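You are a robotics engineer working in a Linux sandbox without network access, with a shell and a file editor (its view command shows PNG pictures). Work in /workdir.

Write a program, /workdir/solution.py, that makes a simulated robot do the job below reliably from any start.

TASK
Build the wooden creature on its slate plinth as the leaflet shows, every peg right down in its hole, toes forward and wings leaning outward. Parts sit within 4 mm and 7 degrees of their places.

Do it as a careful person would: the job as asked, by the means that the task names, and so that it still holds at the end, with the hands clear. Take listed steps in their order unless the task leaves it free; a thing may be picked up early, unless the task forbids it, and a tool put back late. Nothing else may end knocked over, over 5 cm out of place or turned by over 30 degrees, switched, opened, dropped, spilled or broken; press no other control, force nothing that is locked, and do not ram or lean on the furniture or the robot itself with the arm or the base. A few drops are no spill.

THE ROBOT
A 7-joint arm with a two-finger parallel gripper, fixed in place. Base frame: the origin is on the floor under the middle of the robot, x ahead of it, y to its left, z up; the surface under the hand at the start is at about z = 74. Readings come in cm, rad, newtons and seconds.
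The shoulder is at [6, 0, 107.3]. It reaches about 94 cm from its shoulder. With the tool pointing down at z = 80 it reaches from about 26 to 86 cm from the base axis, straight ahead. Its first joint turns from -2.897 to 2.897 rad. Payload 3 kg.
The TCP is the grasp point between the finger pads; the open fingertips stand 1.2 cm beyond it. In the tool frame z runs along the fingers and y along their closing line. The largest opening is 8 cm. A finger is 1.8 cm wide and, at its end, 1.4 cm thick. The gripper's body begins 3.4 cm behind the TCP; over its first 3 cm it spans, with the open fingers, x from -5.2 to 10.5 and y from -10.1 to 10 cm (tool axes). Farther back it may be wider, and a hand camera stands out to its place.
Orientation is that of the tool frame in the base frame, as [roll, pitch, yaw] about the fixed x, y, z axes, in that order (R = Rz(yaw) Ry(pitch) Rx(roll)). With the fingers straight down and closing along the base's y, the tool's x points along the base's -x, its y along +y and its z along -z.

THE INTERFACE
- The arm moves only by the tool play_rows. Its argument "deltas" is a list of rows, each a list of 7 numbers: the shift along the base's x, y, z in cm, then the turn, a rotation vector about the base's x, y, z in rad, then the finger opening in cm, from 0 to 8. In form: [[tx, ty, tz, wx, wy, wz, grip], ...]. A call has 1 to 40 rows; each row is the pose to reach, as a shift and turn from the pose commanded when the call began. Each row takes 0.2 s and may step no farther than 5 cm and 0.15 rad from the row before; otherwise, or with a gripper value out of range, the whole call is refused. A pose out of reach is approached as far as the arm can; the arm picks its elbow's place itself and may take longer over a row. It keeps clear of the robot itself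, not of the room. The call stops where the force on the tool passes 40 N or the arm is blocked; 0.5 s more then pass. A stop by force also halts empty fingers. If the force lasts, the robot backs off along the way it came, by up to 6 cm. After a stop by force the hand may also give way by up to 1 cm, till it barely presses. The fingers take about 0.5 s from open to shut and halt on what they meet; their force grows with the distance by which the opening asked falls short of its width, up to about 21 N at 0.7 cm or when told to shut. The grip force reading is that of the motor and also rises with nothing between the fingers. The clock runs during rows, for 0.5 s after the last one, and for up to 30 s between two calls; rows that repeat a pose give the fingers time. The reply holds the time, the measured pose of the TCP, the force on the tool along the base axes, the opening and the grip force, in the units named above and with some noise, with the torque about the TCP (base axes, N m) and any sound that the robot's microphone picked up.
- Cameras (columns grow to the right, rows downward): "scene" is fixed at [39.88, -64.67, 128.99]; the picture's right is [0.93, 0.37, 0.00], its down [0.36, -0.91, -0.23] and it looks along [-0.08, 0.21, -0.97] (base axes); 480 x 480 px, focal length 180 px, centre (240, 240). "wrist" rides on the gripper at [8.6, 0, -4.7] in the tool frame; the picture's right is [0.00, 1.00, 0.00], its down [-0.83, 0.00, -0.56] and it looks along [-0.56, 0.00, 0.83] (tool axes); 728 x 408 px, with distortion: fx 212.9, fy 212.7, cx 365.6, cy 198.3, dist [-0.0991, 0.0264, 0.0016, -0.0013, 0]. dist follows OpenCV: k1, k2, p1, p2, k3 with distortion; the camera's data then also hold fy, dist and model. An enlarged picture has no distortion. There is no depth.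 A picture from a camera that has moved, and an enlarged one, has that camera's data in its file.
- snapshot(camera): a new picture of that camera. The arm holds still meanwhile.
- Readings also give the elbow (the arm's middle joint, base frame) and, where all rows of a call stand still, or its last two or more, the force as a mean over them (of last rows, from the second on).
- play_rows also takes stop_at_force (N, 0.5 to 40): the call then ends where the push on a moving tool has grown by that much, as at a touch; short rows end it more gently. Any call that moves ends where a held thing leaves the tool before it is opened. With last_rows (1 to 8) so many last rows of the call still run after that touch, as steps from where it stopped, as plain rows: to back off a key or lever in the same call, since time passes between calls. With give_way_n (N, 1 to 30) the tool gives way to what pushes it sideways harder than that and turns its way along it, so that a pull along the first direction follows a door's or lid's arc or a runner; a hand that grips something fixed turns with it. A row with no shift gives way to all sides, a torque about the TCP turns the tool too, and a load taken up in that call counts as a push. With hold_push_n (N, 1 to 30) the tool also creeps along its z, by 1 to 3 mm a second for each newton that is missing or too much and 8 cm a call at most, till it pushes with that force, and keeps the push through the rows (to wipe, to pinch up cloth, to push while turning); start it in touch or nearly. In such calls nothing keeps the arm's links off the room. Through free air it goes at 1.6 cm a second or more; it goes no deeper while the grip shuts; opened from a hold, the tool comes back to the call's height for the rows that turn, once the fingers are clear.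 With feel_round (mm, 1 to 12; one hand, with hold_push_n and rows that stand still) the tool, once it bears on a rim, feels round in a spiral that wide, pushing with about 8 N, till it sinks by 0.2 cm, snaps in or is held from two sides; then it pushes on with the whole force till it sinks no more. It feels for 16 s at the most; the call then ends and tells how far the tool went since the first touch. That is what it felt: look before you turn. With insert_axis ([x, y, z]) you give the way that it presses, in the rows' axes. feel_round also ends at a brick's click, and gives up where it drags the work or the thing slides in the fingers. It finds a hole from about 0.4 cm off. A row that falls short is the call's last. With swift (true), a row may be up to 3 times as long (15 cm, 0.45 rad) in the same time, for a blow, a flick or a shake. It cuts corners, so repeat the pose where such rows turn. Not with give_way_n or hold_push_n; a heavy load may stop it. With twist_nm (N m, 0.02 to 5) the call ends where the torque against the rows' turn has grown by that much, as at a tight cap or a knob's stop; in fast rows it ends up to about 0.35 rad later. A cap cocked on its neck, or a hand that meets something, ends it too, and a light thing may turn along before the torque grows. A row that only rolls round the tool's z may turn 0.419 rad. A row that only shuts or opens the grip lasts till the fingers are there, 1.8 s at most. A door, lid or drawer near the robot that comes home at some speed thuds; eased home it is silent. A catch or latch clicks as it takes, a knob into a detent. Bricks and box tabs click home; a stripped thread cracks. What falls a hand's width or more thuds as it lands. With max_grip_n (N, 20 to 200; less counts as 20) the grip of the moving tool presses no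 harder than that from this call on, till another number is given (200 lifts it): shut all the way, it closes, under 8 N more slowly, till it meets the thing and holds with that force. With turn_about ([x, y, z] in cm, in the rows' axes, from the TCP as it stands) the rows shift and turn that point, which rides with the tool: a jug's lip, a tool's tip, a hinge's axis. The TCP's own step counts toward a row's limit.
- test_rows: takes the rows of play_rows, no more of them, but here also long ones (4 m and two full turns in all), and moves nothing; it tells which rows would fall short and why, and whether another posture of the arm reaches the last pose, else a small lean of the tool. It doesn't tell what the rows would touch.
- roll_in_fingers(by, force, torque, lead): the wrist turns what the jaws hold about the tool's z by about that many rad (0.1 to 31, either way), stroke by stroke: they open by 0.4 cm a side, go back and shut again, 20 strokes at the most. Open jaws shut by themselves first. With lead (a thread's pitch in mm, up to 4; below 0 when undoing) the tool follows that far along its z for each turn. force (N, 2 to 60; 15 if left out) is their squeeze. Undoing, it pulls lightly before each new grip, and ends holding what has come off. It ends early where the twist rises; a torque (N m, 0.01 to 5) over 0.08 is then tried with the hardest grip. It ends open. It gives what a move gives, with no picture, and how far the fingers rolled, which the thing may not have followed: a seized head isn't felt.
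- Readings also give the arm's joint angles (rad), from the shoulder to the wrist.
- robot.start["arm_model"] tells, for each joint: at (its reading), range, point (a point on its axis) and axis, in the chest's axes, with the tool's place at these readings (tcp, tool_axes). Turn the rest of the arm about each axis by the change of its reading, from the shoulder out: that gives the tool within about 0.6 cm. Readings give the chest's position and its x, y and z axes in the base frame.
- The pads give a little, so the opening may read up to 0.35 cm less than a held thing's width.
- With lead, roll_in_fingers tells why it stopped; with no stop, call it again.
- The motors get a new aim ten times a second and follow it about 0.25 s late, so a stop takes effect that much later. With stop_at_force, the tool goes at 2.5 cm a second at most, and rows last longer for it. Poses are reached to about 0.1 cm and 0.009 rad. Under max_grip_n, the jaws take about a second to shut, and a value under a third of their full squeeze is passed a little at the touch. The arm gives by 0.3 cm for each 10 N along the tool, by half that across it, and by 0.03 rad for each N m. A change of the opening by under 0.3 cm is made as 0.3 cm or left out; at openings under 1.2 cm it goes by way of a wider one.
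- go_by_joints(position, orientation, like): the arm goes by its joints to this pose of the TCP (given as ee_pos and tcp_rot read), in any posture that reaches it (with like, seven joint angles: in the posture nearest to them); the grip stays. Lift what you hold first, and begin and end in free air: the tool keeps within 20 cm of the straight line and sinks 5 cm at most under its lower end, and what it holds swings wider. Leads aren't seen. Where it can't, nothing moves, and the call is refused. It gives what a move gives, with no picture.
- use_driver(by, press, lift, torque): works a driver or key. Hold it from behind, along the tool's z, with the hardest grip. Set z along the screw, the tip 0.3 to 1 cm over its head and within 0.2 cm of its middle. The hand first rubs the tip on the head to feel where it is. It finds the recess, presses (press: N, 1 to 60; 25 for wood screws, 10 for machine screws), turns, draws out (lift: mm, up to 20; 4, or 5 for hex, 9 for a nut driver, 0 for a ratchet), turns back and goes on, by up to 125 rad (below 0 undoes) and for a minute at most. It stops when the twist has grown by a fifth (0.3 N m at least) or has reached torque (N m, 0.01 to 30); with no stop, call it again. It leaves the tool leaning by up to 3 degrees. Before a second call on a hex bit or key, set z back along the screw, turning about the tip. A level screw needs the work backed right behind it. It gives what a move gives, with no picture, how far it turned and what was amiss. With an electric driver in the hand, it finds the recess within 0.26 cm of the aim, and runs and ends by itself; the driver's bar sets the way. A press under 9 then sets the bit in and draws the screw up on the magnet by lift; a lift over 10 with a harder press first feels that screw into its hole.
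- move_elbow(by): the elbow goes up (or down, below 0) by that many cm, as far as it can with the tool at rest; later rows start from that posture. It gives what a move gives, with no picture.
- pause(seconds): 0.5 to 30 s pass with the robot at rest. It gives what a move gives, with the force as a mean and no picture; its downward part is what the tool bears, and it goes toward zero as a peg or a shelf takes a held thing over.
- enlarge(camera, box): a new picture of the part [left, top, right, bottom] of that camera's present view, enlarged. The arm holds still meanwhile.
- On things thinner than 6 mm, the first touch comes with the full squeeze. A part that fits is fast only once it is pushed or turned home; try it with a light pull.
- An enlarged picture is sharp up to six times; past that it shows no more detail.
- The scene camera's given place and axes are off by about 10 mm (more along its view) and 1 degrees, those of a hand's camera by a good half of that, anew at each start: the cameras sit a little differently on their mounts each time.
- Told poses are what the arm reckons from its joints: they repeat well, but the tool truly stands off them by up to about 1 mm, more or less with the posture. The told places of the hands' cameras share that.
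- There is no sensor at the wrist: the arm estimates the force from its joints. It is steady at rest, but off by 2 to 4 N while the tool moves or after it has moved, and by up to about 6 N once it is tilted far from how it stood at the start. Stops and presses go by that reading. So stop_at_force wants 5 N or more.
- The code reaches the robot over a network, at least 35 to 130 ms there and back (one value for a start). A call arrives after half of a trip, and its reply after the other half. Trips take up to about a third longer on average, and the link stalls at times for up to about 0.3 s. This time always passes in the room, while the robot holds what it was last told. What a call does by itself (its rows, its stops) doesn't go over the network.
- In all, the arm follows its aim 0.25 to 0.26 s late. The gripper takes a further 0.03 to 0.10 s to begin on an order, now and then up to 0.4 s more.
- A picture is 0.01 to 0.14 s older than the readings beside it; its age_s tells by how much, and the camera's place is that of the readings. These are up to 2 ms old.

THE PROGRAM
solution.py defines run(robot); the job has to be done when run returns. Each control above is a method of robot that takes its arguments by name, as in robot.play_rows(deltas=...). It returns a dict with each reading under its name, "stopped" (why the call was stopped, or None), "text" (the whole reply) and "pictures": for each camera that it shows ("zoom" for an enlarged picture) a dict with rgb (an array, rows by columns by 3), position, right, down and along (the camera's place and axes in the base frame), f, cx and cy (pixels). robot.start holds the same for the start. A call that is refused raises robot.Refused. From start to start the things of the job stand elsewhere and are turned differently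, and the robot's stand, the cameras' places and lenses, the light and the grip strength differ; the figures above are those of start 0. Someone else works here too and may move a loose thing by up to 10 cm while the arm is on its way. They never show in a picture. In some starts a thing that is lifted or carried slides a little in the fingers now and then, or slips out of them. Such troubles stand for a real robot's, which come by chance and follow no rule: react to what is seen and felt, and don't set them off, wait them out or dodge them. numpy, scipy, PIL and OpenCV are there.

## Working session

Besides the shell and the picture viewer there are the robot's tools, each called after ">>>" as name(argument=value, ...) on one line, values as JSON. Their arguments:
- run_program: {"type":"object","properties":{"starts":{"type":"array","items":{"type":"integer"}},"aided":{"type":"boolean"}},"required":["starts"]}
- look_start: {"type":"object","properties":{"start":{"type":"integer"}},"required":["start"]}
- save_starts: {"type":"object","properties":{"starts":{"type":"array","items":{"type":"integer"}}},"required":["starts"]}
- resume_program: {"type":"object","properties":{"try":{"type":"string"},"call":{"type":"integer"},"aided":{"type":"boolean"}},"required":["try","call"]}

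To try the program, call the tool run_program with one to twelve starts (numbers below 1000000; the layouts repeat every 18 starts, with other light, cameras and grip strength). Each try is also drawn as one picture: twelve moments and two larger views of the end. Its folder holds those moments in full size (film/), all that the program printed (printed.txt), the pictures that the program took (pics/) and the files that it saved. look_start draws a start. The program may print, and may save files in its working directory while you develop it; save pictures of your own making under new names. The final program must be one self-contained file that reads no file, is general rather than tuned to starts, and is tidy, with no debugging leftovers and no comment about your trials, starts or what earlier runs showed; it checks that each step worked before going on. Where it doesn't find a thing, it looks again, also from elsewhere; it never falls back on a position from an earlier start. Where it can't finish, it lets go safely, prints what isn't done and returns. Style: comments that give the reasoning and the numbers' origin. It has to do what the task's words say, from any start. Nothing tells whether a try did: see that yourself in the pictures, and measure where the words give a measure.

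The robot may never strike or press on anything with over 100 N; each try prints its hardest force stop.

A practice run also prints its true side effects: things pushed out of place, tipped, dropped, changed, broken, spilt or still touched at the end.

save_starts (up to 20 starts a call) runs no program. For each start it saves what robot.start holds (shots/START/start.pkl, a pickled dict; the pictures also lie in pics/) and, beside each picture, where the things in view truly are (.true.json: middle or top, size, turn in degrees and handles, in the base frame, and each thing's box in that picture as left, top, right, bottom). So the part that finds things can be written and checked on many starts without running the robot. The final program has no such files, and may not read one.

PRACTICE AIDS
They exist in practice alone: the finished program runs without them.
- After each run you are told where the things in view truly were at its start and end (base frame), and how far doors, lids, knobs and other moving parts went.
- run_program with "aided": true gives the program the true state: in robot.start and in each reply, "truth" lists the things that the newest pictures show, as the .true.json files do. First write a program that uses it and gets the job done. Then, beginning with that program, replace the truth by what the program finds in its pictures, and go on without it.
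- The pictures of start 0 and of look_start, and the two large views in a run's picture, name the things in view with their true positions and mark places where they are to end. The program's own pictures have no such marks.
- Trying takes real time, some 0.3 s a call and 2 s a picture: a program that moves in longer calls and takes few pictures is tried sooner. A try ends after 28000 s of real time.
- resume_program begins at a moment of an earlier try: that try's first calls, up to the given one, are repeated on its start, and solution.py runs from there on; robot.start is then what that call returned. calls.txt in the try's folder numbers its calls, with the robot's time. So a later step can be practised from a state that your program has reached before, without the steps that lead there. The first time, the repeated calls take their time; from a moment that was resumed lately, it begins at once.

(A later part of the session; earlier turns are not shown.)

```bash
cd /workdir; wc -l dev/src/*.py; ls runs | tail -30
```

```text
   256 dev/src/10_geometry.py
   185 dev/src/20_models.py
   384 dev/src/30_vision.py
   361 dev/src/40_planning.py
   281 dev/src/50_arm.py
   232 dev/src/60_workshop.py
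   194 dev/src/70_routes.py
   205 dev/src/80_handling.py
   226 dev/src/90_run.py
  2324 total
029_start13
029_start14
029_start15
029_start17
029_start2
029_start3
029_start5
029_start7
029_start9
030_start0
030_start1
030_start13
030_start14
030_start17
030_start2
030_start3
030_start4
030_start5
030_start6
030_start7
030_start8
031_start16
031_start3
031_start6
032_start19
032_start28
032_start32
032_start34
032_start35
032_start42
```

```bash
cd /workdir; cat dev/src/80_handling.py
```

```text
# ---------------------------------------------------------------------------- taking and setting parts

def offset(T, goal):
    """How far a pose is from a goal, in the goal's axes: shift and turn."""
    D = inverse(goal) @ T
    return D[:3, 3], turn_vector(D[:3, :3])


def show(T, goal): return np.round(offset(T, goal)[0], 2).tolist(), np.round(offset(T, goal)[1], 3).tolist()  # DEV


class Hand:
    """One move of a part: taking it, measuring how it lies in the fingers, and setting it in or down."""

    def __init__(self, shop, thing, move):
        self.shop, self.arm, self.camera, self.thing, self.move = shop, shop.arm, shop.camera, thing, move
        self.shape, self.heights = thing.shape, shop.heights(without=thing)
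        self.width, self.touched, self.near_creature = move.width, False, False
        self.spare = 0.0 if move.firm else spare(self.shape, move.into)

    def holds(self):
        return self.arm.load and self.arm.opening > max(self.width - 0.5, self.width / 2)

    def widest(self, tool, width):
        """The widest useful opening for which there is room beside the part."""
        way = [tool @ pose((0, 0, -back)) for back in (0, 1, 2, 4)]
        narrowest = width + 2 * GAP
        room = min(self.heights.gripper_room(way, narrowest).min(), 0.25)
        return next((opening for opening in np.minimum(width + np.array([1.6, 1.2, 0.9]), 8)
                     if self.heights.gripper_room(way, opening + 0.2).min() >= max(room, 0.05)), narrowest)

    def backed_off(self, tool, opening):
        """The pose along the fingers from which the hand is free to go straight up."""
        way = [tool @ pose((0, 0, -back)) for back in np.arange(1, 12.0)]
        clear = np.cumprod(self.heights.gripper_room(way, opening) > 0) > 0
        room = np.minimum(self.shop.heights().gripper_room(way, opening), 0.5) * clear
        return way[2 + room[2:].argmax()]

    def take(self, views):
        thing, arm, on_part = self.thing, self.arm, self.move.on_part
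        tool = thing.T @ on_part
        opening = self.widest(tool, self.width)
        if not self.shop.heights().gripper_room([arm.T], opening)[0]:
            arm.go_up(self.shop.heights())
        arm.set_grip(opening)
        arm.travel(self.backed_off(tool, opening), self.shop.heights(), [tool])
        view, others = self.camera.shoot(thing.middle, self.shape.radius + 1), self.shop.things(without=thing)
        # Someone may have moved the part while the arm was on its way.
        seen, agree = fit(self.shape, thing.T, [view], others, (0.2, 0.1), (0.1, 0.1, 0.05, 0.02, 0.02, 0.03))
        log("  before grasp", round(agree, 2), show(seen, thing.T))  # DEV
        if in_sight(view, self.shape, thing.T, others) and (agree < 0.4 or apart(seen, thing.T)[0] > 0.4):
            raise Trouble(f"the {self.shape.name} is no longer where it was")
        thing.T = self.shop.refit(thing, [*views, view], others, (0.1,))[1].T
        tool, self.touched = thing.T @ on_part, True
        if not (arm.move(tool @ pose((0, 0, -2)), 0.5, stop_at_force=7) and arm.move(tool, 0.3, stop_at_force=7)):
            # The fingertips may touch the table a little early.
            if apart(arm.T, tool)[0] > 0.2:
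                raise Trouble(f"the fingers met something on their way to the {self.shape.name}")
        else:
            arm.settle(tool)
        log("  at grasp", show(arm.T, tool), arm.force)  # DEV
        held = inverse(arm.T) @ thing.T
        arm.set_grip(0)
        log("  shut", arm.opening, round(self.width, 2), arm.force)  # DEV
        globals().get("GRASPS", []).append((len(globals().get("REC", self).__dict__.get("log", [])), self.shape.name, self.move.dev, held, arm.T, arm.opening, self.width))  # DEV
        if not (-0.45 if self.move.firm else -0.3 * self.width) < arm.opening - self.width < 0.3:
            raise Trouble(f"the fingers did not close on the {self.shape.name} as they should")
        # The pads centre the part and square it up; along them it stays where it was.
        squared = inverse(on_part)
        squared[[0, 2], 3] += (held @ on_part)[[0, 2], 3]
        arm.load, self.width = Thing(self.shape, squared), arm.opening
        up, rise = (thing.T[:3, 2], self.shape.peg_length + 0.8) if thing.into else (EZ, 1.5)
        taken = arm.T
        if not arm.move(shifted(taken, rise * up), 0.3, stop_at_force=12) and self.holds():
            arm.move(taken, 0.3, stop_at_force=25)      # pulling on would drag the board along
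            self.let_go()
            raise Trouble(f"the {self.shape.name} did not come up freely")
        thing.into = None
        self.look()

    def look(self, centre=None, field=0.0):
        """Finds how the part lies in the fingers, and gives the picture.

        Held by broad faces, it can only shift along the pads and turn about the closing line.
        """
        arm, prior = self.arm, self.arm.T @ self.arm.load.T
        if not self.holds():
            raise Trouble(f"the {self.shape.name} slipped out of the fingers")
        view = self.camera.shoot(carry(prior, self.shape.middle) if centre is None else centre, max(self.shape.radius + 1, field))
        others, self.thing.T = self.shop.things(without=self.thing), prior
        if not in_sight(view, self.shape, prior, others):
            log("  in hand: hidden")  # DEV
            return view
        askew = np.array([0, 1, 0, 1, 0, 1]) * (not self.move.firm or self.shape in WINGS and self.width > 1)
        T, agree = fit(self.shape, prior, [view], others, (0.25, 0.15, 0.1),
                       (0.1, 0.04, 0.1, 0.015, 0.025, 0.015) + 0.06 * askew, frame=arm.T)
        log("  in hand", round(agree, 2), show(T @ inverse(prior) @ arm.T, arm.T), arm.opening)  # DEV
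        if agree < 0.9:
            # It may have slid. If so, that will have been mostly down or up, for weight and pushes act that way.
            closing = arm.T[:3, 1]
            aside = unit(np.cross(closing, -EZ))
            down = np.cross(aside, closing)
            frame = pose(arm.T[:3, 3], np.c_[aside, closing, down])
            starts = [shifted(turned_about(prior, turn(angle * closing), arm.T[:3, 3]), x * aside + z * down) for x, z, angle in (
                (0, 0.4, 0), (0, 0.9, 0), (0, -0.5, 0), (0.5, 0.2, 0), (-0.5, 0.2, 0), (0, 0.2, 0.2), (0, 0.2, -0.2))]
            if agree < 0.5:
                starts += [turned_about(prior, turn(angle * axis), arm.T[:3, 3]) for angle in (0.5, -0.5, 0.25, -0.25) for axis in arm.T[:3, :3].T]
            slid = [fit(self.shape, start, [view], others, (0.5, 0.25, 0.15, 0.1),
                        (0.25, 0.05, 0.8, 0.02, 0.1, 0.02) + 0.15 * askew, prior, frame) for start in starts]
            best = max(slid, key=lambda s: s[1])
            log("  slid?", round(best[1], 2), show(best[0] @ inverse(prior) @ frame, frame), "TAKEN" * (best[1] > agree + (0.08 if best[1] > 0.86 else 0.16)))  # DEV
            if best[1] > agree + (0.08 if best[1] > 0.86 else 0.16):
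                T, agree = best
        if agree < 0.3:
            raise Trouble(f"the {self.shape.name} is not in the fingers as it should be")
        arm.load.T, self.thing.T = inverse(arm.T) @ T, T
        return view

    def tool_for(self, T):
        return T @ inverse(self.arm.load.T)

    def aim(self, goal, bearer):
        """Sees the part and the hole in one picture, so that the camera's errors fall out; gives the goal anew."""
        view = self.look(carry(goal, (0, 0, 2)), 5)
        others = self.shop.things(without=bearer)
        if not in_sight(view, bearer.shape, bearer.T, others):
            log("  bearer: hidden")  # DEV
            return goal
        T, agree = fit(bearer.shape, bearer.T, [view], others, (0.25, 0.15, 0.1), (0.1, 0.1, 0.07, 0.005, 0.005, 0.01), frame=self.move.goal)
        log("  bearer", round(agree, 2), show(T @ inverse(bearer.T) @ self.move.goal, self.move.goal))  # DEV
        if agree < 0.55:        # it may have been nudged; in its place, more of its edges agree
            found, more = max((fit(bearer.shape, shifted(bearer.T, 0.6 * level(azimuth)), [view], others, (0.5, 0.25, 0.15, 0.1),
                                   (0.5, 0.5, 0.02, 0.005, 0.005, 0.03), frame=self.move.goal)
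                               for azimuth in np.arange(6) * np.pi / 3), key=lambda f: f[1])
            log("  nudged?", round(more, 2), show(found @ inverse(bearer.T) @ self.move.goal, self.move.goal))  # DEV
            if more > max(0.6, agree + 0.25):
                change = found @ inverse(bearer.T)
                self.shop.displace(bearer, change)
                self.move.goal, self.heights = change @ self.move.goal, self.shop.heights(without=self.thing)
                return self.move.goal
        if agree < 0.3:
            raise Trouble(f"the {bearer.shape.name} is not where it was")
        return T @ inverse(bearer.T) @ self.move.goal

    def set_in(self):
        arm, depth, goal = self.arm, self.shape.peg_length - self.spare, self.move.goal
        up, self.near_creature = goal[:3, 2], not self.move.into.takes

        def height():
            return offset(arm.T @ arm.load.T, goal)[0][2]

        arm.travel(self.tool_for(shifted(goal, (depth + 0.8) * up)), self.heights, [self.tool_for(goal)])
        for spiral in (3, 5, 5, 9):
            goal = self.aim(goal, self.move.into)
            over = self.tool_for(shifted(goal, (depth + 0.3) * up))
            if arm.move(over, 0.3, stop_at_force=10):
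                arm.settle(over, carry(arm.load.T, (0, 0, -self.shape.peg_length)))
                log("  over hole", show(arm.T @ arm.load.T, goal), arm.force)  # DEV
                # It takes some 6 N for a peg's chamfer to lead the arm aside.
                arm.move(shifted(arm.T, -(height() + 0.05) * up), 0.1, stop_at_force=10)
            log("  down", show(arm.T @ arm.load.T, goal), arm.force, (arm.stopped or "")[:30])  # DEV
            if not self.holds():
                raise Trouble(f"the {self.shape.name} slipped out of the fingers")
            if 0.15 < height() < depth + 0.2:       # any higher, and it is not the peg's tip that has touched
                arm.play([arm.T] * 2, hold_push_n=8, feel_round=spiral, insert_axis=(-up).tolist())
                log("  felt", show(arm.T @ arm.load.T, goal), arm.force, (arm.stopped or "")[:300])  # DEV
            self.look()
            log("  seen", show(self.thing.T, goal))  # DEV
            shift = offset(self.thing.T, goal)[0]
            if shift[2] < 0.4 * depth and np.linalg.norm(shift[:2]) < 0.5:
                self.thing.T, self.thing.into = shifted(self.thing.T, -self.spare * up), self.move.into
                return self.let_go()
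            arm.move(shifted(arm.T, max(0.6, depth + 0.8 - height()) * up), 0.3)
            arm.move(self.tool_for(shifted(goal, (depth + 0.8) * up)), 0.3, stop_at_force=10)
        raise Trouble(f"the {self.shape.name} does not go into its hole")

    def set_down(self):
        arm, goal = self.arm, self.move.goal
        arm.travel(self.tool_for(shifted(goal, 1.5 * EZ)), self.heights, [self.tool_for(goal)])
        self.look()
        goal = shifted(goal, -self.spare * EZ)
        arm.move(self.tool_for(shifted(goal, 0.03 * EZ)), 0.15, stop_at_force=5)
        log("  laid", show(arm.T @ arm.load.T, goal), arm.force, (arm.stopped or "")[:30])  # DEV
        self.thing.T = goal
        self.let_go()

    def put_away(self, spot):
        """Lowers the part onto a free spot just as it is held."""
        arm = self.arm
        R = turn((radial(spot) - radial(arm.T[:3, 3])) * EZ) @ turn_onto(arm.T[:3, 2], -EZ) @ arm.T[:3, :3]
        drop = max(1.4, -carry(pose(R=R) @ arm.load.T, self.shape.corners)[:, 2].min())
        arm.travel(pose(spot + (drop + 3) * EZ, R), self.heights)
        arm.move(pose(spot + drop * EZ, R), 0.2, stop_at_force=5)
        self.thing.T = arm.T @ arm.load.T
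        self.let_go()

    def let_go(self):
        arm = self.arm
        opening = self.widest(arm.T, arm.opening + 0.15)
        arm.load = None
        arm.set_grip(opening)
        log("  opened", arm.opening, arm.force)  # DEV
        arm.move(self.backed_off(arm.T, opening), 0.4, stop_at_force=10)
```

```bash
cd /workdir; cat dev/src/90_run.py
```

```text
# ---------------------------------------------------------------------------- the job

def log(*a): print(f"[{len(REC.log) if 'REC' in globals() else 0}]", *a, file=LOG, flush=True)  # DEV
LOG = open("log.txt", "w") if "OFFLINE" not in globals() else sys.stdout  # DEV


class Builder:
    def __init__(self, shop):
        self.shop, self.arm, self.router = shop, shop.arm, Router(shop)
        self.hand, self.checked = None, set()

    def open_seats(self):
        """What is left to do, step by step."""
        filled = [thing.seat for thing in self.shop.parts]
        return [left for left in ([seat for seat in step if seat not in filled] for step in STEPS) if left]

    def goal(self, seat):
        """The seat's part, its pose there, and what bears it."""
        shape, bearer, place = seat
        bearer = next(thing for thing in self.shop.things() if thing.shape is bearer and (thing.seat or bearer is PLINTH))
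        return shape, bearer.T @ pose(place), bearer

    def inspect(self, thing):
        """Looks at a loose part closely; gives the views."""
        shop = self.shop
        views, others = shop.close_views(thing.middle, thing.shape.radius + 1.5), shop.things(without=thing)
        shapes = [shape for shape in WINGS if shape in shop.lacking([t for t in shop.parts if t.seat])] if thing.shape in WINGS else [thing.shape]
        # The ruff's outline repeats every 30 degrees, but its square hole does not.
        spins = (0, -1, 1) if thing.shape is RUFF and not thing.into else (0,)
        fits = shop.recognise(shapes, thing.middle, views, others,
                              [Thing(thing.shape, thing.T @ pose(R=turn(k * np.pi / 6 * EZ)), thing.into) for k in spins])
        log("inspect", thing.shape.name, len(views), [(t.shape.name, round(float(s), 2)) for s, t in fits])  # DEV
        if not fits or fits[0][0] < 0.5:
            shop.parts.remove(thing)
            raise Trouble(f"the {thing.shape.name} is not where it was")
        seen = shop.refit(fits[0][1], views, others, (0.15, 0.1))[1]
        log("  moved by", show(seen.T, thing.T), seen.middle.round(2))  # DEV
        if seen.shape is not thing.shape:       # from afar the wings may be taken for one another
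            shop.parts = [other for other in shop.parts if other.shape is not seen.shape]
        thing.shape, thing.T, thing.into = seen.shape, seen.T, seen.into
        return views

    def check_seat(self, thing, seat):
        """Measures how a part sits, with the hand away; it counts as built in if it is right down."""
        shop, goal = self.shop, self.goal(seat)[1]
        if thing.shape is HORN:
            goal = pose(goal[:3, 3], turn_onto(thing.T[:3, 2], goal[:3, 2]) @ thing.T[:3, :3])
        views = shop.close_views(carry(goal, thing.shape.middle), max(thing.shape.radius + 1, 4))
        thing.T, agree = max((fit(thing.shape, start, views, shop.things(without=thing), (0.4, 0.25, 0.15, 0.1),
                                  (0.3, 0.3, 0.6, 0.1, 0.1, 0.1), frame=start) for start in (goal, thing.T)), key=lambda f: f[1])
        log("SEAT", thing.shape.name, len(views), round(agree, 2), show(thing.T, goal))  # DEV
        shift, lean = offset(thing.T, goal)
        thing.seat = seat if agree > 0.4 and shift[2] < 0.2 and np.linalg.norm(lean[:2]) < 0.1 else None

    def move(self, thing, views, move):
        log("MOVE", thing.shape.name, move.dev)  # DEV
        if not np.isfinite(move.cost):
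            raise Trouble(f"there is no way to take the {thing.shape.name} to its seat")
        self.hand = Hand(self.shop, thing, move)
        self.hand.take(views)
        self.hand.set_in() if move.into else self.hand.set_down()
        self.hand = None

    def shove(self, thing, start, end):
        log("SHOVE", thing.shape.name, start[:3, 3].round(1), end[:3, 3].round(1))  # DEV
        arm = self.arm
        arm.set_grip(0)
        arm.travel(shifted(start, 2.5 * EZ), self.shop.heights(), [start, end])
        if arm.move(start, 0.3, stop_at_force=6):
            arm.move(end, 0.4, stop_at_force=10)
        log("  shoved", show(arm.T, end), arm.force, arm.stopped)  # DEV
        gone = (arm.T[:3, 3] - start[:3, 3]) * (1, 1, 0)
        thing.T = shifted(thing.T, 0.8 * gone)
        arm.play(stepped(chain([arm.T, shifted(arm.T, -0.1 * gone), shifted(arm.T, 4 * EZ - 0.1 * gone)]), 0.5, 0.1))

    def install(self, thing, seat):
        """Takes the part to its seat, in as many moves as it needs."""
        shoves = 0
        for _ in range(10):
            views = self.inspect(thing)
            shape, goal, bearer = self.goal(seat)
            if thing.shape is not shape:
                return
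            move = self.router.plan(thing, goal, bearer, self.shop.heights(without=thing))
            other = self.router.in_the_way_of(thing) if move.risk > 4 else None
            if other:
                log("in the way of", shape.name, move.dev, "is", other.shape.name)  # DEV
                self.set_aside(other, holders=False)
                continue
            # A shove takes the place of a very poor grasp, but one that doesn't help is not repeated for ever.
            stroke = self.router.stroke(thing) if move.risk > 5 + 2 * shoves and not thing.into else None
            if stroke:
                shoves += 1
                self.shove(thing, *stroke)
                continue
            self.move(thing, views, move)
            if thing.into is bearer:
                return self.check_seat(thing, seat)

    def foresee(self, thing):
        """A loose part's goal, what is to bear it, and the heights as they will be by its turn."""
        creature, standing = {PLINTH: self.shop.plinth}, []
        for step in STEPS:
            for shape, bearer, place in step:
                if shape is thing.shape:
                    earlier = [built for built, its_step in standing if its_step is not step]
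                    return creature[bearer].T @ pose(place), creature[bearer], self.shop.heights(without=thing).plus(earlier)
                creature[shape] = Thing(shape, creature[bearer].T @ pose(place))
                standing.append((creature[shape], step))

    def set_aside(self, thing, holders=True):
        """Moves a part to a holder or a free spot from which it can be taken when its turn comes."""
        views = self.inspect(thing)
        self.move(thing, views, self.router.plan(thing, *self.foresee(thing), self.shop.heights(without=thing), holders))

    def make_way(self, thing):
        """Sets a part aside now if the creature would later keep the arm from it."""
        (goal, bearer, later), now = self.foresee(thing), self.shop.heights(without=thing)
        if self.router.gets_harder(thing, now, later):
            waiting, early = (self.router.plan(thing, goal, bearer, later, heights).cost for heights in (None, now))
            log("make way?", thing.shape.name, round(waiting, 1), round(early, 1))  # DEV
            if early < waiting - 0.5:
                self.set_aside(thing)

    def free_hand(self):
        """Puts down what the fingers still hold and withdraws them."""
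        arm, hand = self.arm, self.hand
        self.router.failed.append((hand.shape, hand.move.on_part, hand.touched))
        if hand.holds():
            arm.move(shifted(arm.T, 2.6 * EZ), 0.3, stop_at_force=20)
            hand.put_away(self.router.free_spot(hand.thing, hand.heights))
        else:
            if arm.load:    # it has fallen, so it is to be looked for below
                hand.thing.T, arm.load = pose((*arm.T[:2, 3], MAT)), None
            if arm.grip == 0:
                arm.set_grip(arm.opening + 1)
            arm.move(arm.T @ pose((0, 0, -3)), 0.4, stop_at_force=15)
        self.hand = None

    def review(self):
        """Looks the creature over from the top down. A part that bears nothing and no longer sits right is to be redone."""
        shop = self.shop
        built = sorted((thing for thing in shop.parts if thing.seat), key=lambda thing: -KIT.index(thing.shape))
        views = shop.close_views(np.mean([thing.middle for thing in built], 0), 11) if built else []
        for thing in built:
            if not any(other.seat and thing.shape in (other.seat[1], *UNDER.get(other.shape, ())) for other in built):
                T, agree = fit(thing.shape, thing.T, views, shop.things(without=thing), (0.25, 0.15), (0.2, 0.2, 0.2, 0.03, 0.03, 0.03))
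                log("review", thing.shape.name, round(agree, 2), show(T, thing.T))  # DEV
                if agree < 0.5 or apart(T, thing.T)[0] > 0.2:
                    self.check_seat(thing, thing.seat)

    def next_job(self):
        """The next part to handle and its seat; no seat if it is only to be checked for lying in the way."""
        shop, seats = self.shop, self.open_seats()[0]
        if any(shape in shop.lacking(shop.parts) for shape, _, _ in seats):
            shop.search()
        loose = [thing for thing in shop.parts if not thing.seat]
        for thing in loose:
            if thing not in self.checked and all(thing.shape is not seat[0] for seat in seats):
                return thing, None
        due = [thing for thing in loose if any(thing.shape is seat[0] for seat in seats)]
        if not due:
            raise Trouble(f"the {seats[0][0].name} is not to be found")
        k, thing = self.router.first_of([self.goal(seat) for seat in seats], due)
        return thing, seats[k]

    def build(self):
        """Works until all is built and reviewed. After a setback, it frees the hand and looks around anew."""
        shop, setbacks, upset, thing = self.shop, 0, False, None
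        while setbacks < 25:
            try:
                if not shop.calibrated:
                    shop.find_plinth()
                elif upset:
                    near_creature = self.hand and self.hand.near_creature
                    if self.hand:
                        self.free_hand()
                    if near_creature:
                        shop.follow_plinth()
                        self.review()
                    shop.search(thing and thing.middle)
                upset, thing = False, None
                snapshot(self)  # DEV
                if not self.open_seats():
                    self.review()
                    if not self.open_seats():
                        return
                thing, seat = self.next_job()
                if seat:
                    self.install(thing, seat)
                    setbacks += not thing.seat
                else:
                    self.checked.add(thing)
                    self.make_way(thing)
            except (Trouble, self.arm.robot.Refused) as trouble:
                log("TROUBLE", trouble)  # DEV
                print("Setback:", trouble)
                setbacks, upset = setbacks + 1, True
                if setbacks > 9: return  # DEV

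    def withdraw(self):
        """Lets go of what is still held, low over whatever is below, and takes the hand up and away."""
        arm = self.arm
        if self.hand and self.hand.holds():
            try:
                self.free_hand()
            except (Trouble, arm.robot.Refused):
                arm.move(pose((*arm.T[:2, 3], TABLE), arm.T[:3, :3]), 0.5, stop_at_force=6)
                self.hand.let_go()
        arm.load = None
        if self.shop.calibrated:
            arm.go_up(self.shop.heights())


def snapshot(b): "REC" in globals() and REC.snapshot(b)  # DEV
def run(robot):
    builder = Builder(Workshop(robot))
    builder.build()
    try:
        builder.withdraw()
    except (Trouble, robot.Refused) as trouble:
        print("The hand could not be withdrawn:", trouble)
    left = [seat[0].name for step in builder.open_seats() for seat in step]
    print(f"Not built in: {', '.join(left)}." if left else "The creature is built.")
```

```bash
cd /workdir; cat dev/src/60_workshop.py
```

```text
# ---------------------------------------------------------------------------- what is where

def usual(shape, T):
    """Where two poses look alike, these parts are more likely to be upright."""
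    return 0.85 if shape in (BODY, HEAD, TAIL, RED_CREST, ORANGE_CREST) and T[2, 2] < 0.8 else 1.0


class Workshop:
    """The robot's picture of the board and the parts, kept up to date by looking."""

    def __init__(self, robot):
        self.arm = Arm(robot)
        self.camera = Camera(self.arm)
        self.parts, self.calibrated = [], False

    def set_board(self, board):
        self.board, self.holders = board, board_fittings(board)
        self.plinth = Thing(PLINTH, shifted(board, PLINTH_HEIGHT * EZ))
        self.furniture = Heights(board, [Thing(BOARD, board), Thing(SURROUNDINGS, board), *self.holders])

    def things(self, without=None):
        return [thing for thing in (self.plinth, *self.holders, *self.parts) if thing is not without]

    def heights(self, without=None):
        return self.furniture.plus([thing for thing in (self.plinth, *self.parts) if thing is not without])

    def floor(self, points):
        """The height of table, mat or plinth under these places."""
        x, y, _ = carry(inverse(self.board), points).T
        on_mat = (x > BOARD_X[0]) & (x < BOARD_X[1]) & (y > BOARD_Y[0]) & (y < BOARD_Y[1])
        on_plinth = np.all(np.abs(carry(inverse(self.plinth.T), points)[..., :2]) < (8.5, 4.8), axis=-1)
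        return np.where(on_plinth, MAT + PLINTH_HEIGHT, np.where(on_mat, MAT, TABLE))

    def unexplored(self):
        """Until the parts are found, the tallest one (the tail in its holder) may be anywhere."""
        return self.heights().plus([Thing(Shape("parts", "any").box((-50, 50), (-30, 40), (0, 10.5)).done(10.0), self.board)])

    def board_views(self):
        """Wide pictures, first the one at hand, then from high up all around."""
        yield View(self.arm.robot.start["pictures"]["scene"])
        for azimuth in (0, -0.7, 0.7, -1.4, 1.4):
            self.arm.move(shifted(self.arm.T, (115 - self.arm.T[2, 3]) * EZ), 4)
            self.arm.move(pose(Kinematics.SHOULDER + 48 * level(azimuth) + 8 * EZ, turn(azimuth * EZ) @ DOWN), 4)
            yield View(self.arm.robot.snapshot(camera="wrist")["pictures"]["wrist"])

    def find_plinth(self):
        """Finds the board, then calibrates the wrist camera on the plinth's edges and holes."""
        for wide in self.board_views():
            board, score = find_board(wide)
            if score < 0.7:
                continue
            self.set_board(board)
            target, heights = self.plinth.T[:3, 3], self.unexplored()
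            view = self.camera.look(target, slanting(radial(target), 0.2), 26, 13, heights)
            plinth, score = find_plinth(view, self.plinth.T, 6) if view else (None, 0)
            if score > 0.12:
                break
        else:
            raise Trouble("the plinth is not to be seen")
        mat = view.project(carry(plinth, np.stack(np.broadcast_arrays(
            np.arange(-18, 18.0)[:, None], np.arange(-14, -6.0), -PLINTH_HEIGHT), -1)))[0]
        self.camera.grey = np.median(view.sample(mat, view.raw)[view.shows(mat)], 0)
        view.balance(self.camera.grey)
        self.set_board(shifted(plinth, -PLINTH_HEIGHT * EZ))
        views, target = [], plinth[:3, 3]
        # Sideways steps show how the camera is turned, turns of the hand where it sits: (yaw, pitch, azimuth, tilt).
        for yaw, pitch, azimuth, tilt in ((0, 0, 1.2, 0.6), (0, 0, -1.2, 0.6), (0, -0.3, 0, 0.85), (1.5, 0, 1.5, 0.3),
                                          (1.5, 0.5, 0, 0.3), (-1.5, 0.4, -1.5, 0), (-1.5, -0.25, -1.5, 0.7), (0, 0, 0, 0.4)):
            if view:
                near, score = find_plinth(view, plinth, 2)
                near, agree = fit(PLINTH, near, [view], spread=(1, 1, 1, 0.02, 0.02, 0.1))
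                if agree > 0.4:
                    views.append((view, inverse(view.T) @ near))
                    self.camera.mount, plinth = calibrate(views, plinth, self.camera.mount)
            R = turn((radial(target) + yaw) * EZ) @ turn(pitch * EY) @ DOWN
            view = self.camera.look(target, slanting(radial(target) + azimuth, tilt), 17, 9, heights, [R])
        if len(views) < 4:
            raise Trouble("the camera could not be calibrated")
        self.set_board(shifted(plinth, -PLINTH_HEIGHT * EZ))
        self.calibrated = True

    def displace(self, thing, change):
        """Notes that a holder or a piece of the creature has moved; the creature does so as a whole, with its plinth."""
        for moved in [thing] if thing.takes else [self.plinth, *(part for part in self.parts if part.seat)]:
            moved.T = change @ moved.T

    def follow_plinth(self):
        """Makes sure of the plinth's place."""
        old, built = self.plinth.T, [thing for thing in self.parts if thing.seat]
        views = [view for azimuth in (0.9, -0.9) for view in [self.camera.look(
            old[:3, 3], slanting(radial(old[:3, 3]) + azimuth, 0.4), 38, 20, self.unexplored())] if view]
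        if not views or fit(PLINTH, old, views, built, (0.15,), np.full(6, 0.001))[1] > 0.5:
            return
        (_, _, light), places = from_above(views[0], old, 0.4, 25)
        _, i, j, angle = best_match([-light.clip(-0.4, 0)], [contrast([(-8.5, 8.5, -4.8, 4.8)], [(-11, 11, -7, 7)], 0.4, 13)],
                                    np.arange(-12, 13) * 0.05)
        fits = [fit(PLINTH, T, views, [Thing(thing.shape, T @ inverse(old) @ thing.T) for thing in built],
                    (0.8, 0.5, 0.3, 0.15), (1, 1, 0.01, 0.001, 0.001, 0.1))
                for T in [old] + [pose(places[i, j] + (x, y, 0), old[:3, :3] @ turn(angle * EZ)) for x in (-1, 0, 1) for y in (-1, 0, 1)]]
        T, agree = max(fits, key=lambda f: f[1])
        log("PLINTH", round(agree, 2), show(T, old))  # DEV
        if agree > 0.5:
            self.displace(self.plinth, T @ inverse(old))

    def wide_views(self, targets, azimuth=0.0):
        """A picture of 15 cm to all sides of each target."""
        heights, views = self.unexplored(), []
        for target in targets:
            tilt = 0.45 if azimuth else 0.35 if np.linalg.norm(target[:2]) > 65 else 0.1
            turns = [turn((heading(self.board) - np.pi / 2) * EZ) @ turn(pitch * EY) @ DOWN for pitch in (0.25, 0)]
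            sight = slanting(radial(target) + azimuth, tilt)
            views.append(self.camera.look(target, sight, 28, 15, heights, turns) or self.camera.look(target, sight, 28, 15, heights))
        return [view for view in views if view]

    def survey_views(self, azimuth=0.0):
        """Overlapping pictures of the board and of the table around it."""
        return self.wide_views(carry(self.board, [(x, y, 0) for x, y in (
            (-30, 8), (-30, -15), (0, -15), (30, -15), (30, 8), (15, 24), (-15, 24))]), azimuth)

    def close_views(self, target, field, count=3):
        """Pictures of a place from well apart, out of those that the arm can get."""
        heights, views = self.heights(), []
        sights = [(1.45, 0.55), (0, 0.75), (-1.45, 0.55), (0.7, 0.7), (-0.7, 0.7), (0, 0.2), (2.6, 0.4), (-2.6, 0.4)]
        if (target - self.arm.T[:3, 3]) @ level(radial(target) + np.pi / 2) < 0:
            sights[0], sights[2] = sights[2], sights[0]
        for azimuth, tilt in sights:
            if len(views) < count:
                views += filter(None, [self.camera.look(target, slanting(radial(target) + azimuth, tilt),
                                                        max(14, 1.7 * field + 3), field, heights)])
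        if not views:
            raise Trouble("the camera can't get near enough")
        return views

    def spots(self, view, colour, known):
        """Where the view shows paint of this colour that the known things do not account for."""
        cm = view.f / (view.T[2, 3] - MAT)
        mask = view.mask(colour) * ~view.covered([*known, *view.blockers], int(0.4 * cm))
        mask = cv2.GaussianBlur(mask, (0, 0), 0.45 * cm)
        rows, columns = np.nonzero((mask > 0.4) & (mask >= cv2.dilate(mask, np.ones((int(2.5 * cm) | 1,) * 2))))
        places = view.on_level(np.c_[columns, rows], MAT + 1)
        # The leaflet, the shirt and the books carry pictures of the creature.
        free = (self.furniture.top(places) < MAT + 2.2) & (np.linalg.norm(places - view.T[:3, 3], axis=1) < 48)
        return thinned(places[free], 1.5)

    def recognise(self, shapes, spot, views, others, hints=()):
        """For each of the shapes, its best fit near the spot, as (score, Thing); the best first.

        hints are things that may well be there.
        """
        def merit(view):
            pixel, depth = view.project(spot)
            return view.shows(pixel, 2 * view.f / depth) * view.f / depth * unit(view.T[:3, 3] - spot)[2] ** 2

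        views = sorted((view for view in views if view.shows(view.project(spot)[0])), key=merit, reverse=True)[:3]
        if not views:
            return []
        floor, perch = float(self.floor(spot)), float(self.furniture.top(spot, -1))
        floors = [floor] + [perch] * (shapes[0] in WINGS and perch > floor + 1)      # a wing may lie on top of a holder
        guesses = sorted(((score * usual(shape, T), Thing(shape, T)) for shape in shapes for z in floors
                          for score, T in silhouette_guesses(views[0], shape, spot, z)), key=lambda g: -g[0])
        hints = [*hints, *(Thing(shape, holder.T, holder) for holder in self.holders for shape in shapes if shape in
                           holder.takes and np.linalg.norm(carry(holder.T, shape.middle)[:2] - spot[:2]) < 6)]
        best = {}
        for k, (promise, guess) in enumerate([(1, hint) for hint in hints] + guesses[:24]):
            so_far = max([0, *(score for score, _ in best.values())])
            if promise < 0.3 or so_far > 0.65 and (k > len(hints) + 6 or promise < guesses[0][0] - 0.2):
                break
            score, thing = self.refit(guess, views, others, (0.7, 0.4, 0.25, 0.15))
            if score > best.get(guess.shape, (0,))[0]:
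                best[guess.shape] = score, thing
        return sorted(best.values(), key=lambda b: -b[0])

    def refit(self, guess, views, others, reaches):
        """Fits a loose part; gives the score and the part anew."""
        if guess.into:
            T, agree = fit(guess.shape, guess.T, views, others, reaches, (0.2, 0.2, 0.07, 0.02, 0.02, 0.04), frame=guess.T)
        else:
            T, agree = fit(guess.shape, guess.T, views, others, reaches, (1, 1, 0.7, 0.2, 0.2, 0.3), floor=self.floor)
        thing, skin = Thing(guess.shape, T, guess.into), carry(T, guess.shape.skin(0.4))
        score = agree * paint_share(guess.shape, T, views, others) * usual(guess.shape, T)
        if not guess.into:      # it neither sinks into things nor floats above them
            off = max((self.floor(skin) - skin[:, 2]).max(), (skin[:, 2] - np.maximum(self.floor(skin), self.furniture.top(skin))).min(), 0)
            score /= 1 + off ** 2 + any(overlap(thing, holder) for holder in self.holders)
        return score, thing

    def lacking(self, parts):
        lacking = list(KIT)
        for thing in parts:
            lacking.remove(thing.shape)
        return lacking

    def take_stock(self, views):
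        """Adds the parts that are not yet known and show in the views."""
        for colour in ("teal", "purple", "red", "orange", "yellow", "cream"):
            shapes = [shape for shape in dict.fromkeys(self.lacking(self.parts)) if shape.colour == colour]
            found, sure, tried = [], [], []
            for view in views if shapes else ():
                for spot in self.spots(view, colour, self.parts):
                    pixel = np.round(view.project(spot)[0]).astype(int)
                    if view.covered(sure, 3)[pixel[1], pixel[0]] or any(np.linalg.norm(spot - t) < 1.5 for t in tried):
                        continue
                    tried.append(spot)
                    fits = self.recognise(shapes, spot, views, self.things() + sure)
                    found += fits
                    sure += [thing for score, thing in fits[:1] if score > 0.65]
            for score, thing in sorted(found, key=lambda f: -f[0]):
                if (score > 0.35 and thing.shape in self.lacking(self.parts)
                        and not any(overlap(thing, other) for other in self.parts)):
                    thing.score = score  # DEV
                    self.parts.append(thing)
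            self.dev_found = getattr(self, "dev_found", []) + found  # DEV

    def update(self, views):
        """Forgets the loose parts that the views don't find in their places, and adds those that they do show."""
        for thing in [thing for thing in self.parts if not thing.seat]:
            showing = [view for view in views if view.shows(view.project(carry(thing.T, thing.shape.corners))[0]).all()]
            if showing and self.refit(thing, showing, self.things(without=thing), (0.2, 0.15))[0] < 0.45:
                log("  forgets", thing.shape.name, thing.middle.round(1))  # DEV
                self.parts.remove(thing)
        self.take_stock(views)

    def search(self, near=None):
        """Looks for parts that are lacking: around a place, then all over, then all over from the sides."""
        if near is not None:
            spot = np.r_[near[:2], MAT]
            self.update([view for azimuth in (1.4, -1.4) for view in self.wide_views([spot], azimuth)])
        for azimuth in (0, 1.3, -1.3):
            if self.lacking(self.parts):
                self.update(self.survey_views(azimuth))
        log("searched, lacking", [s.name for s in self.lacking(self.parts)])  # DEV
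```

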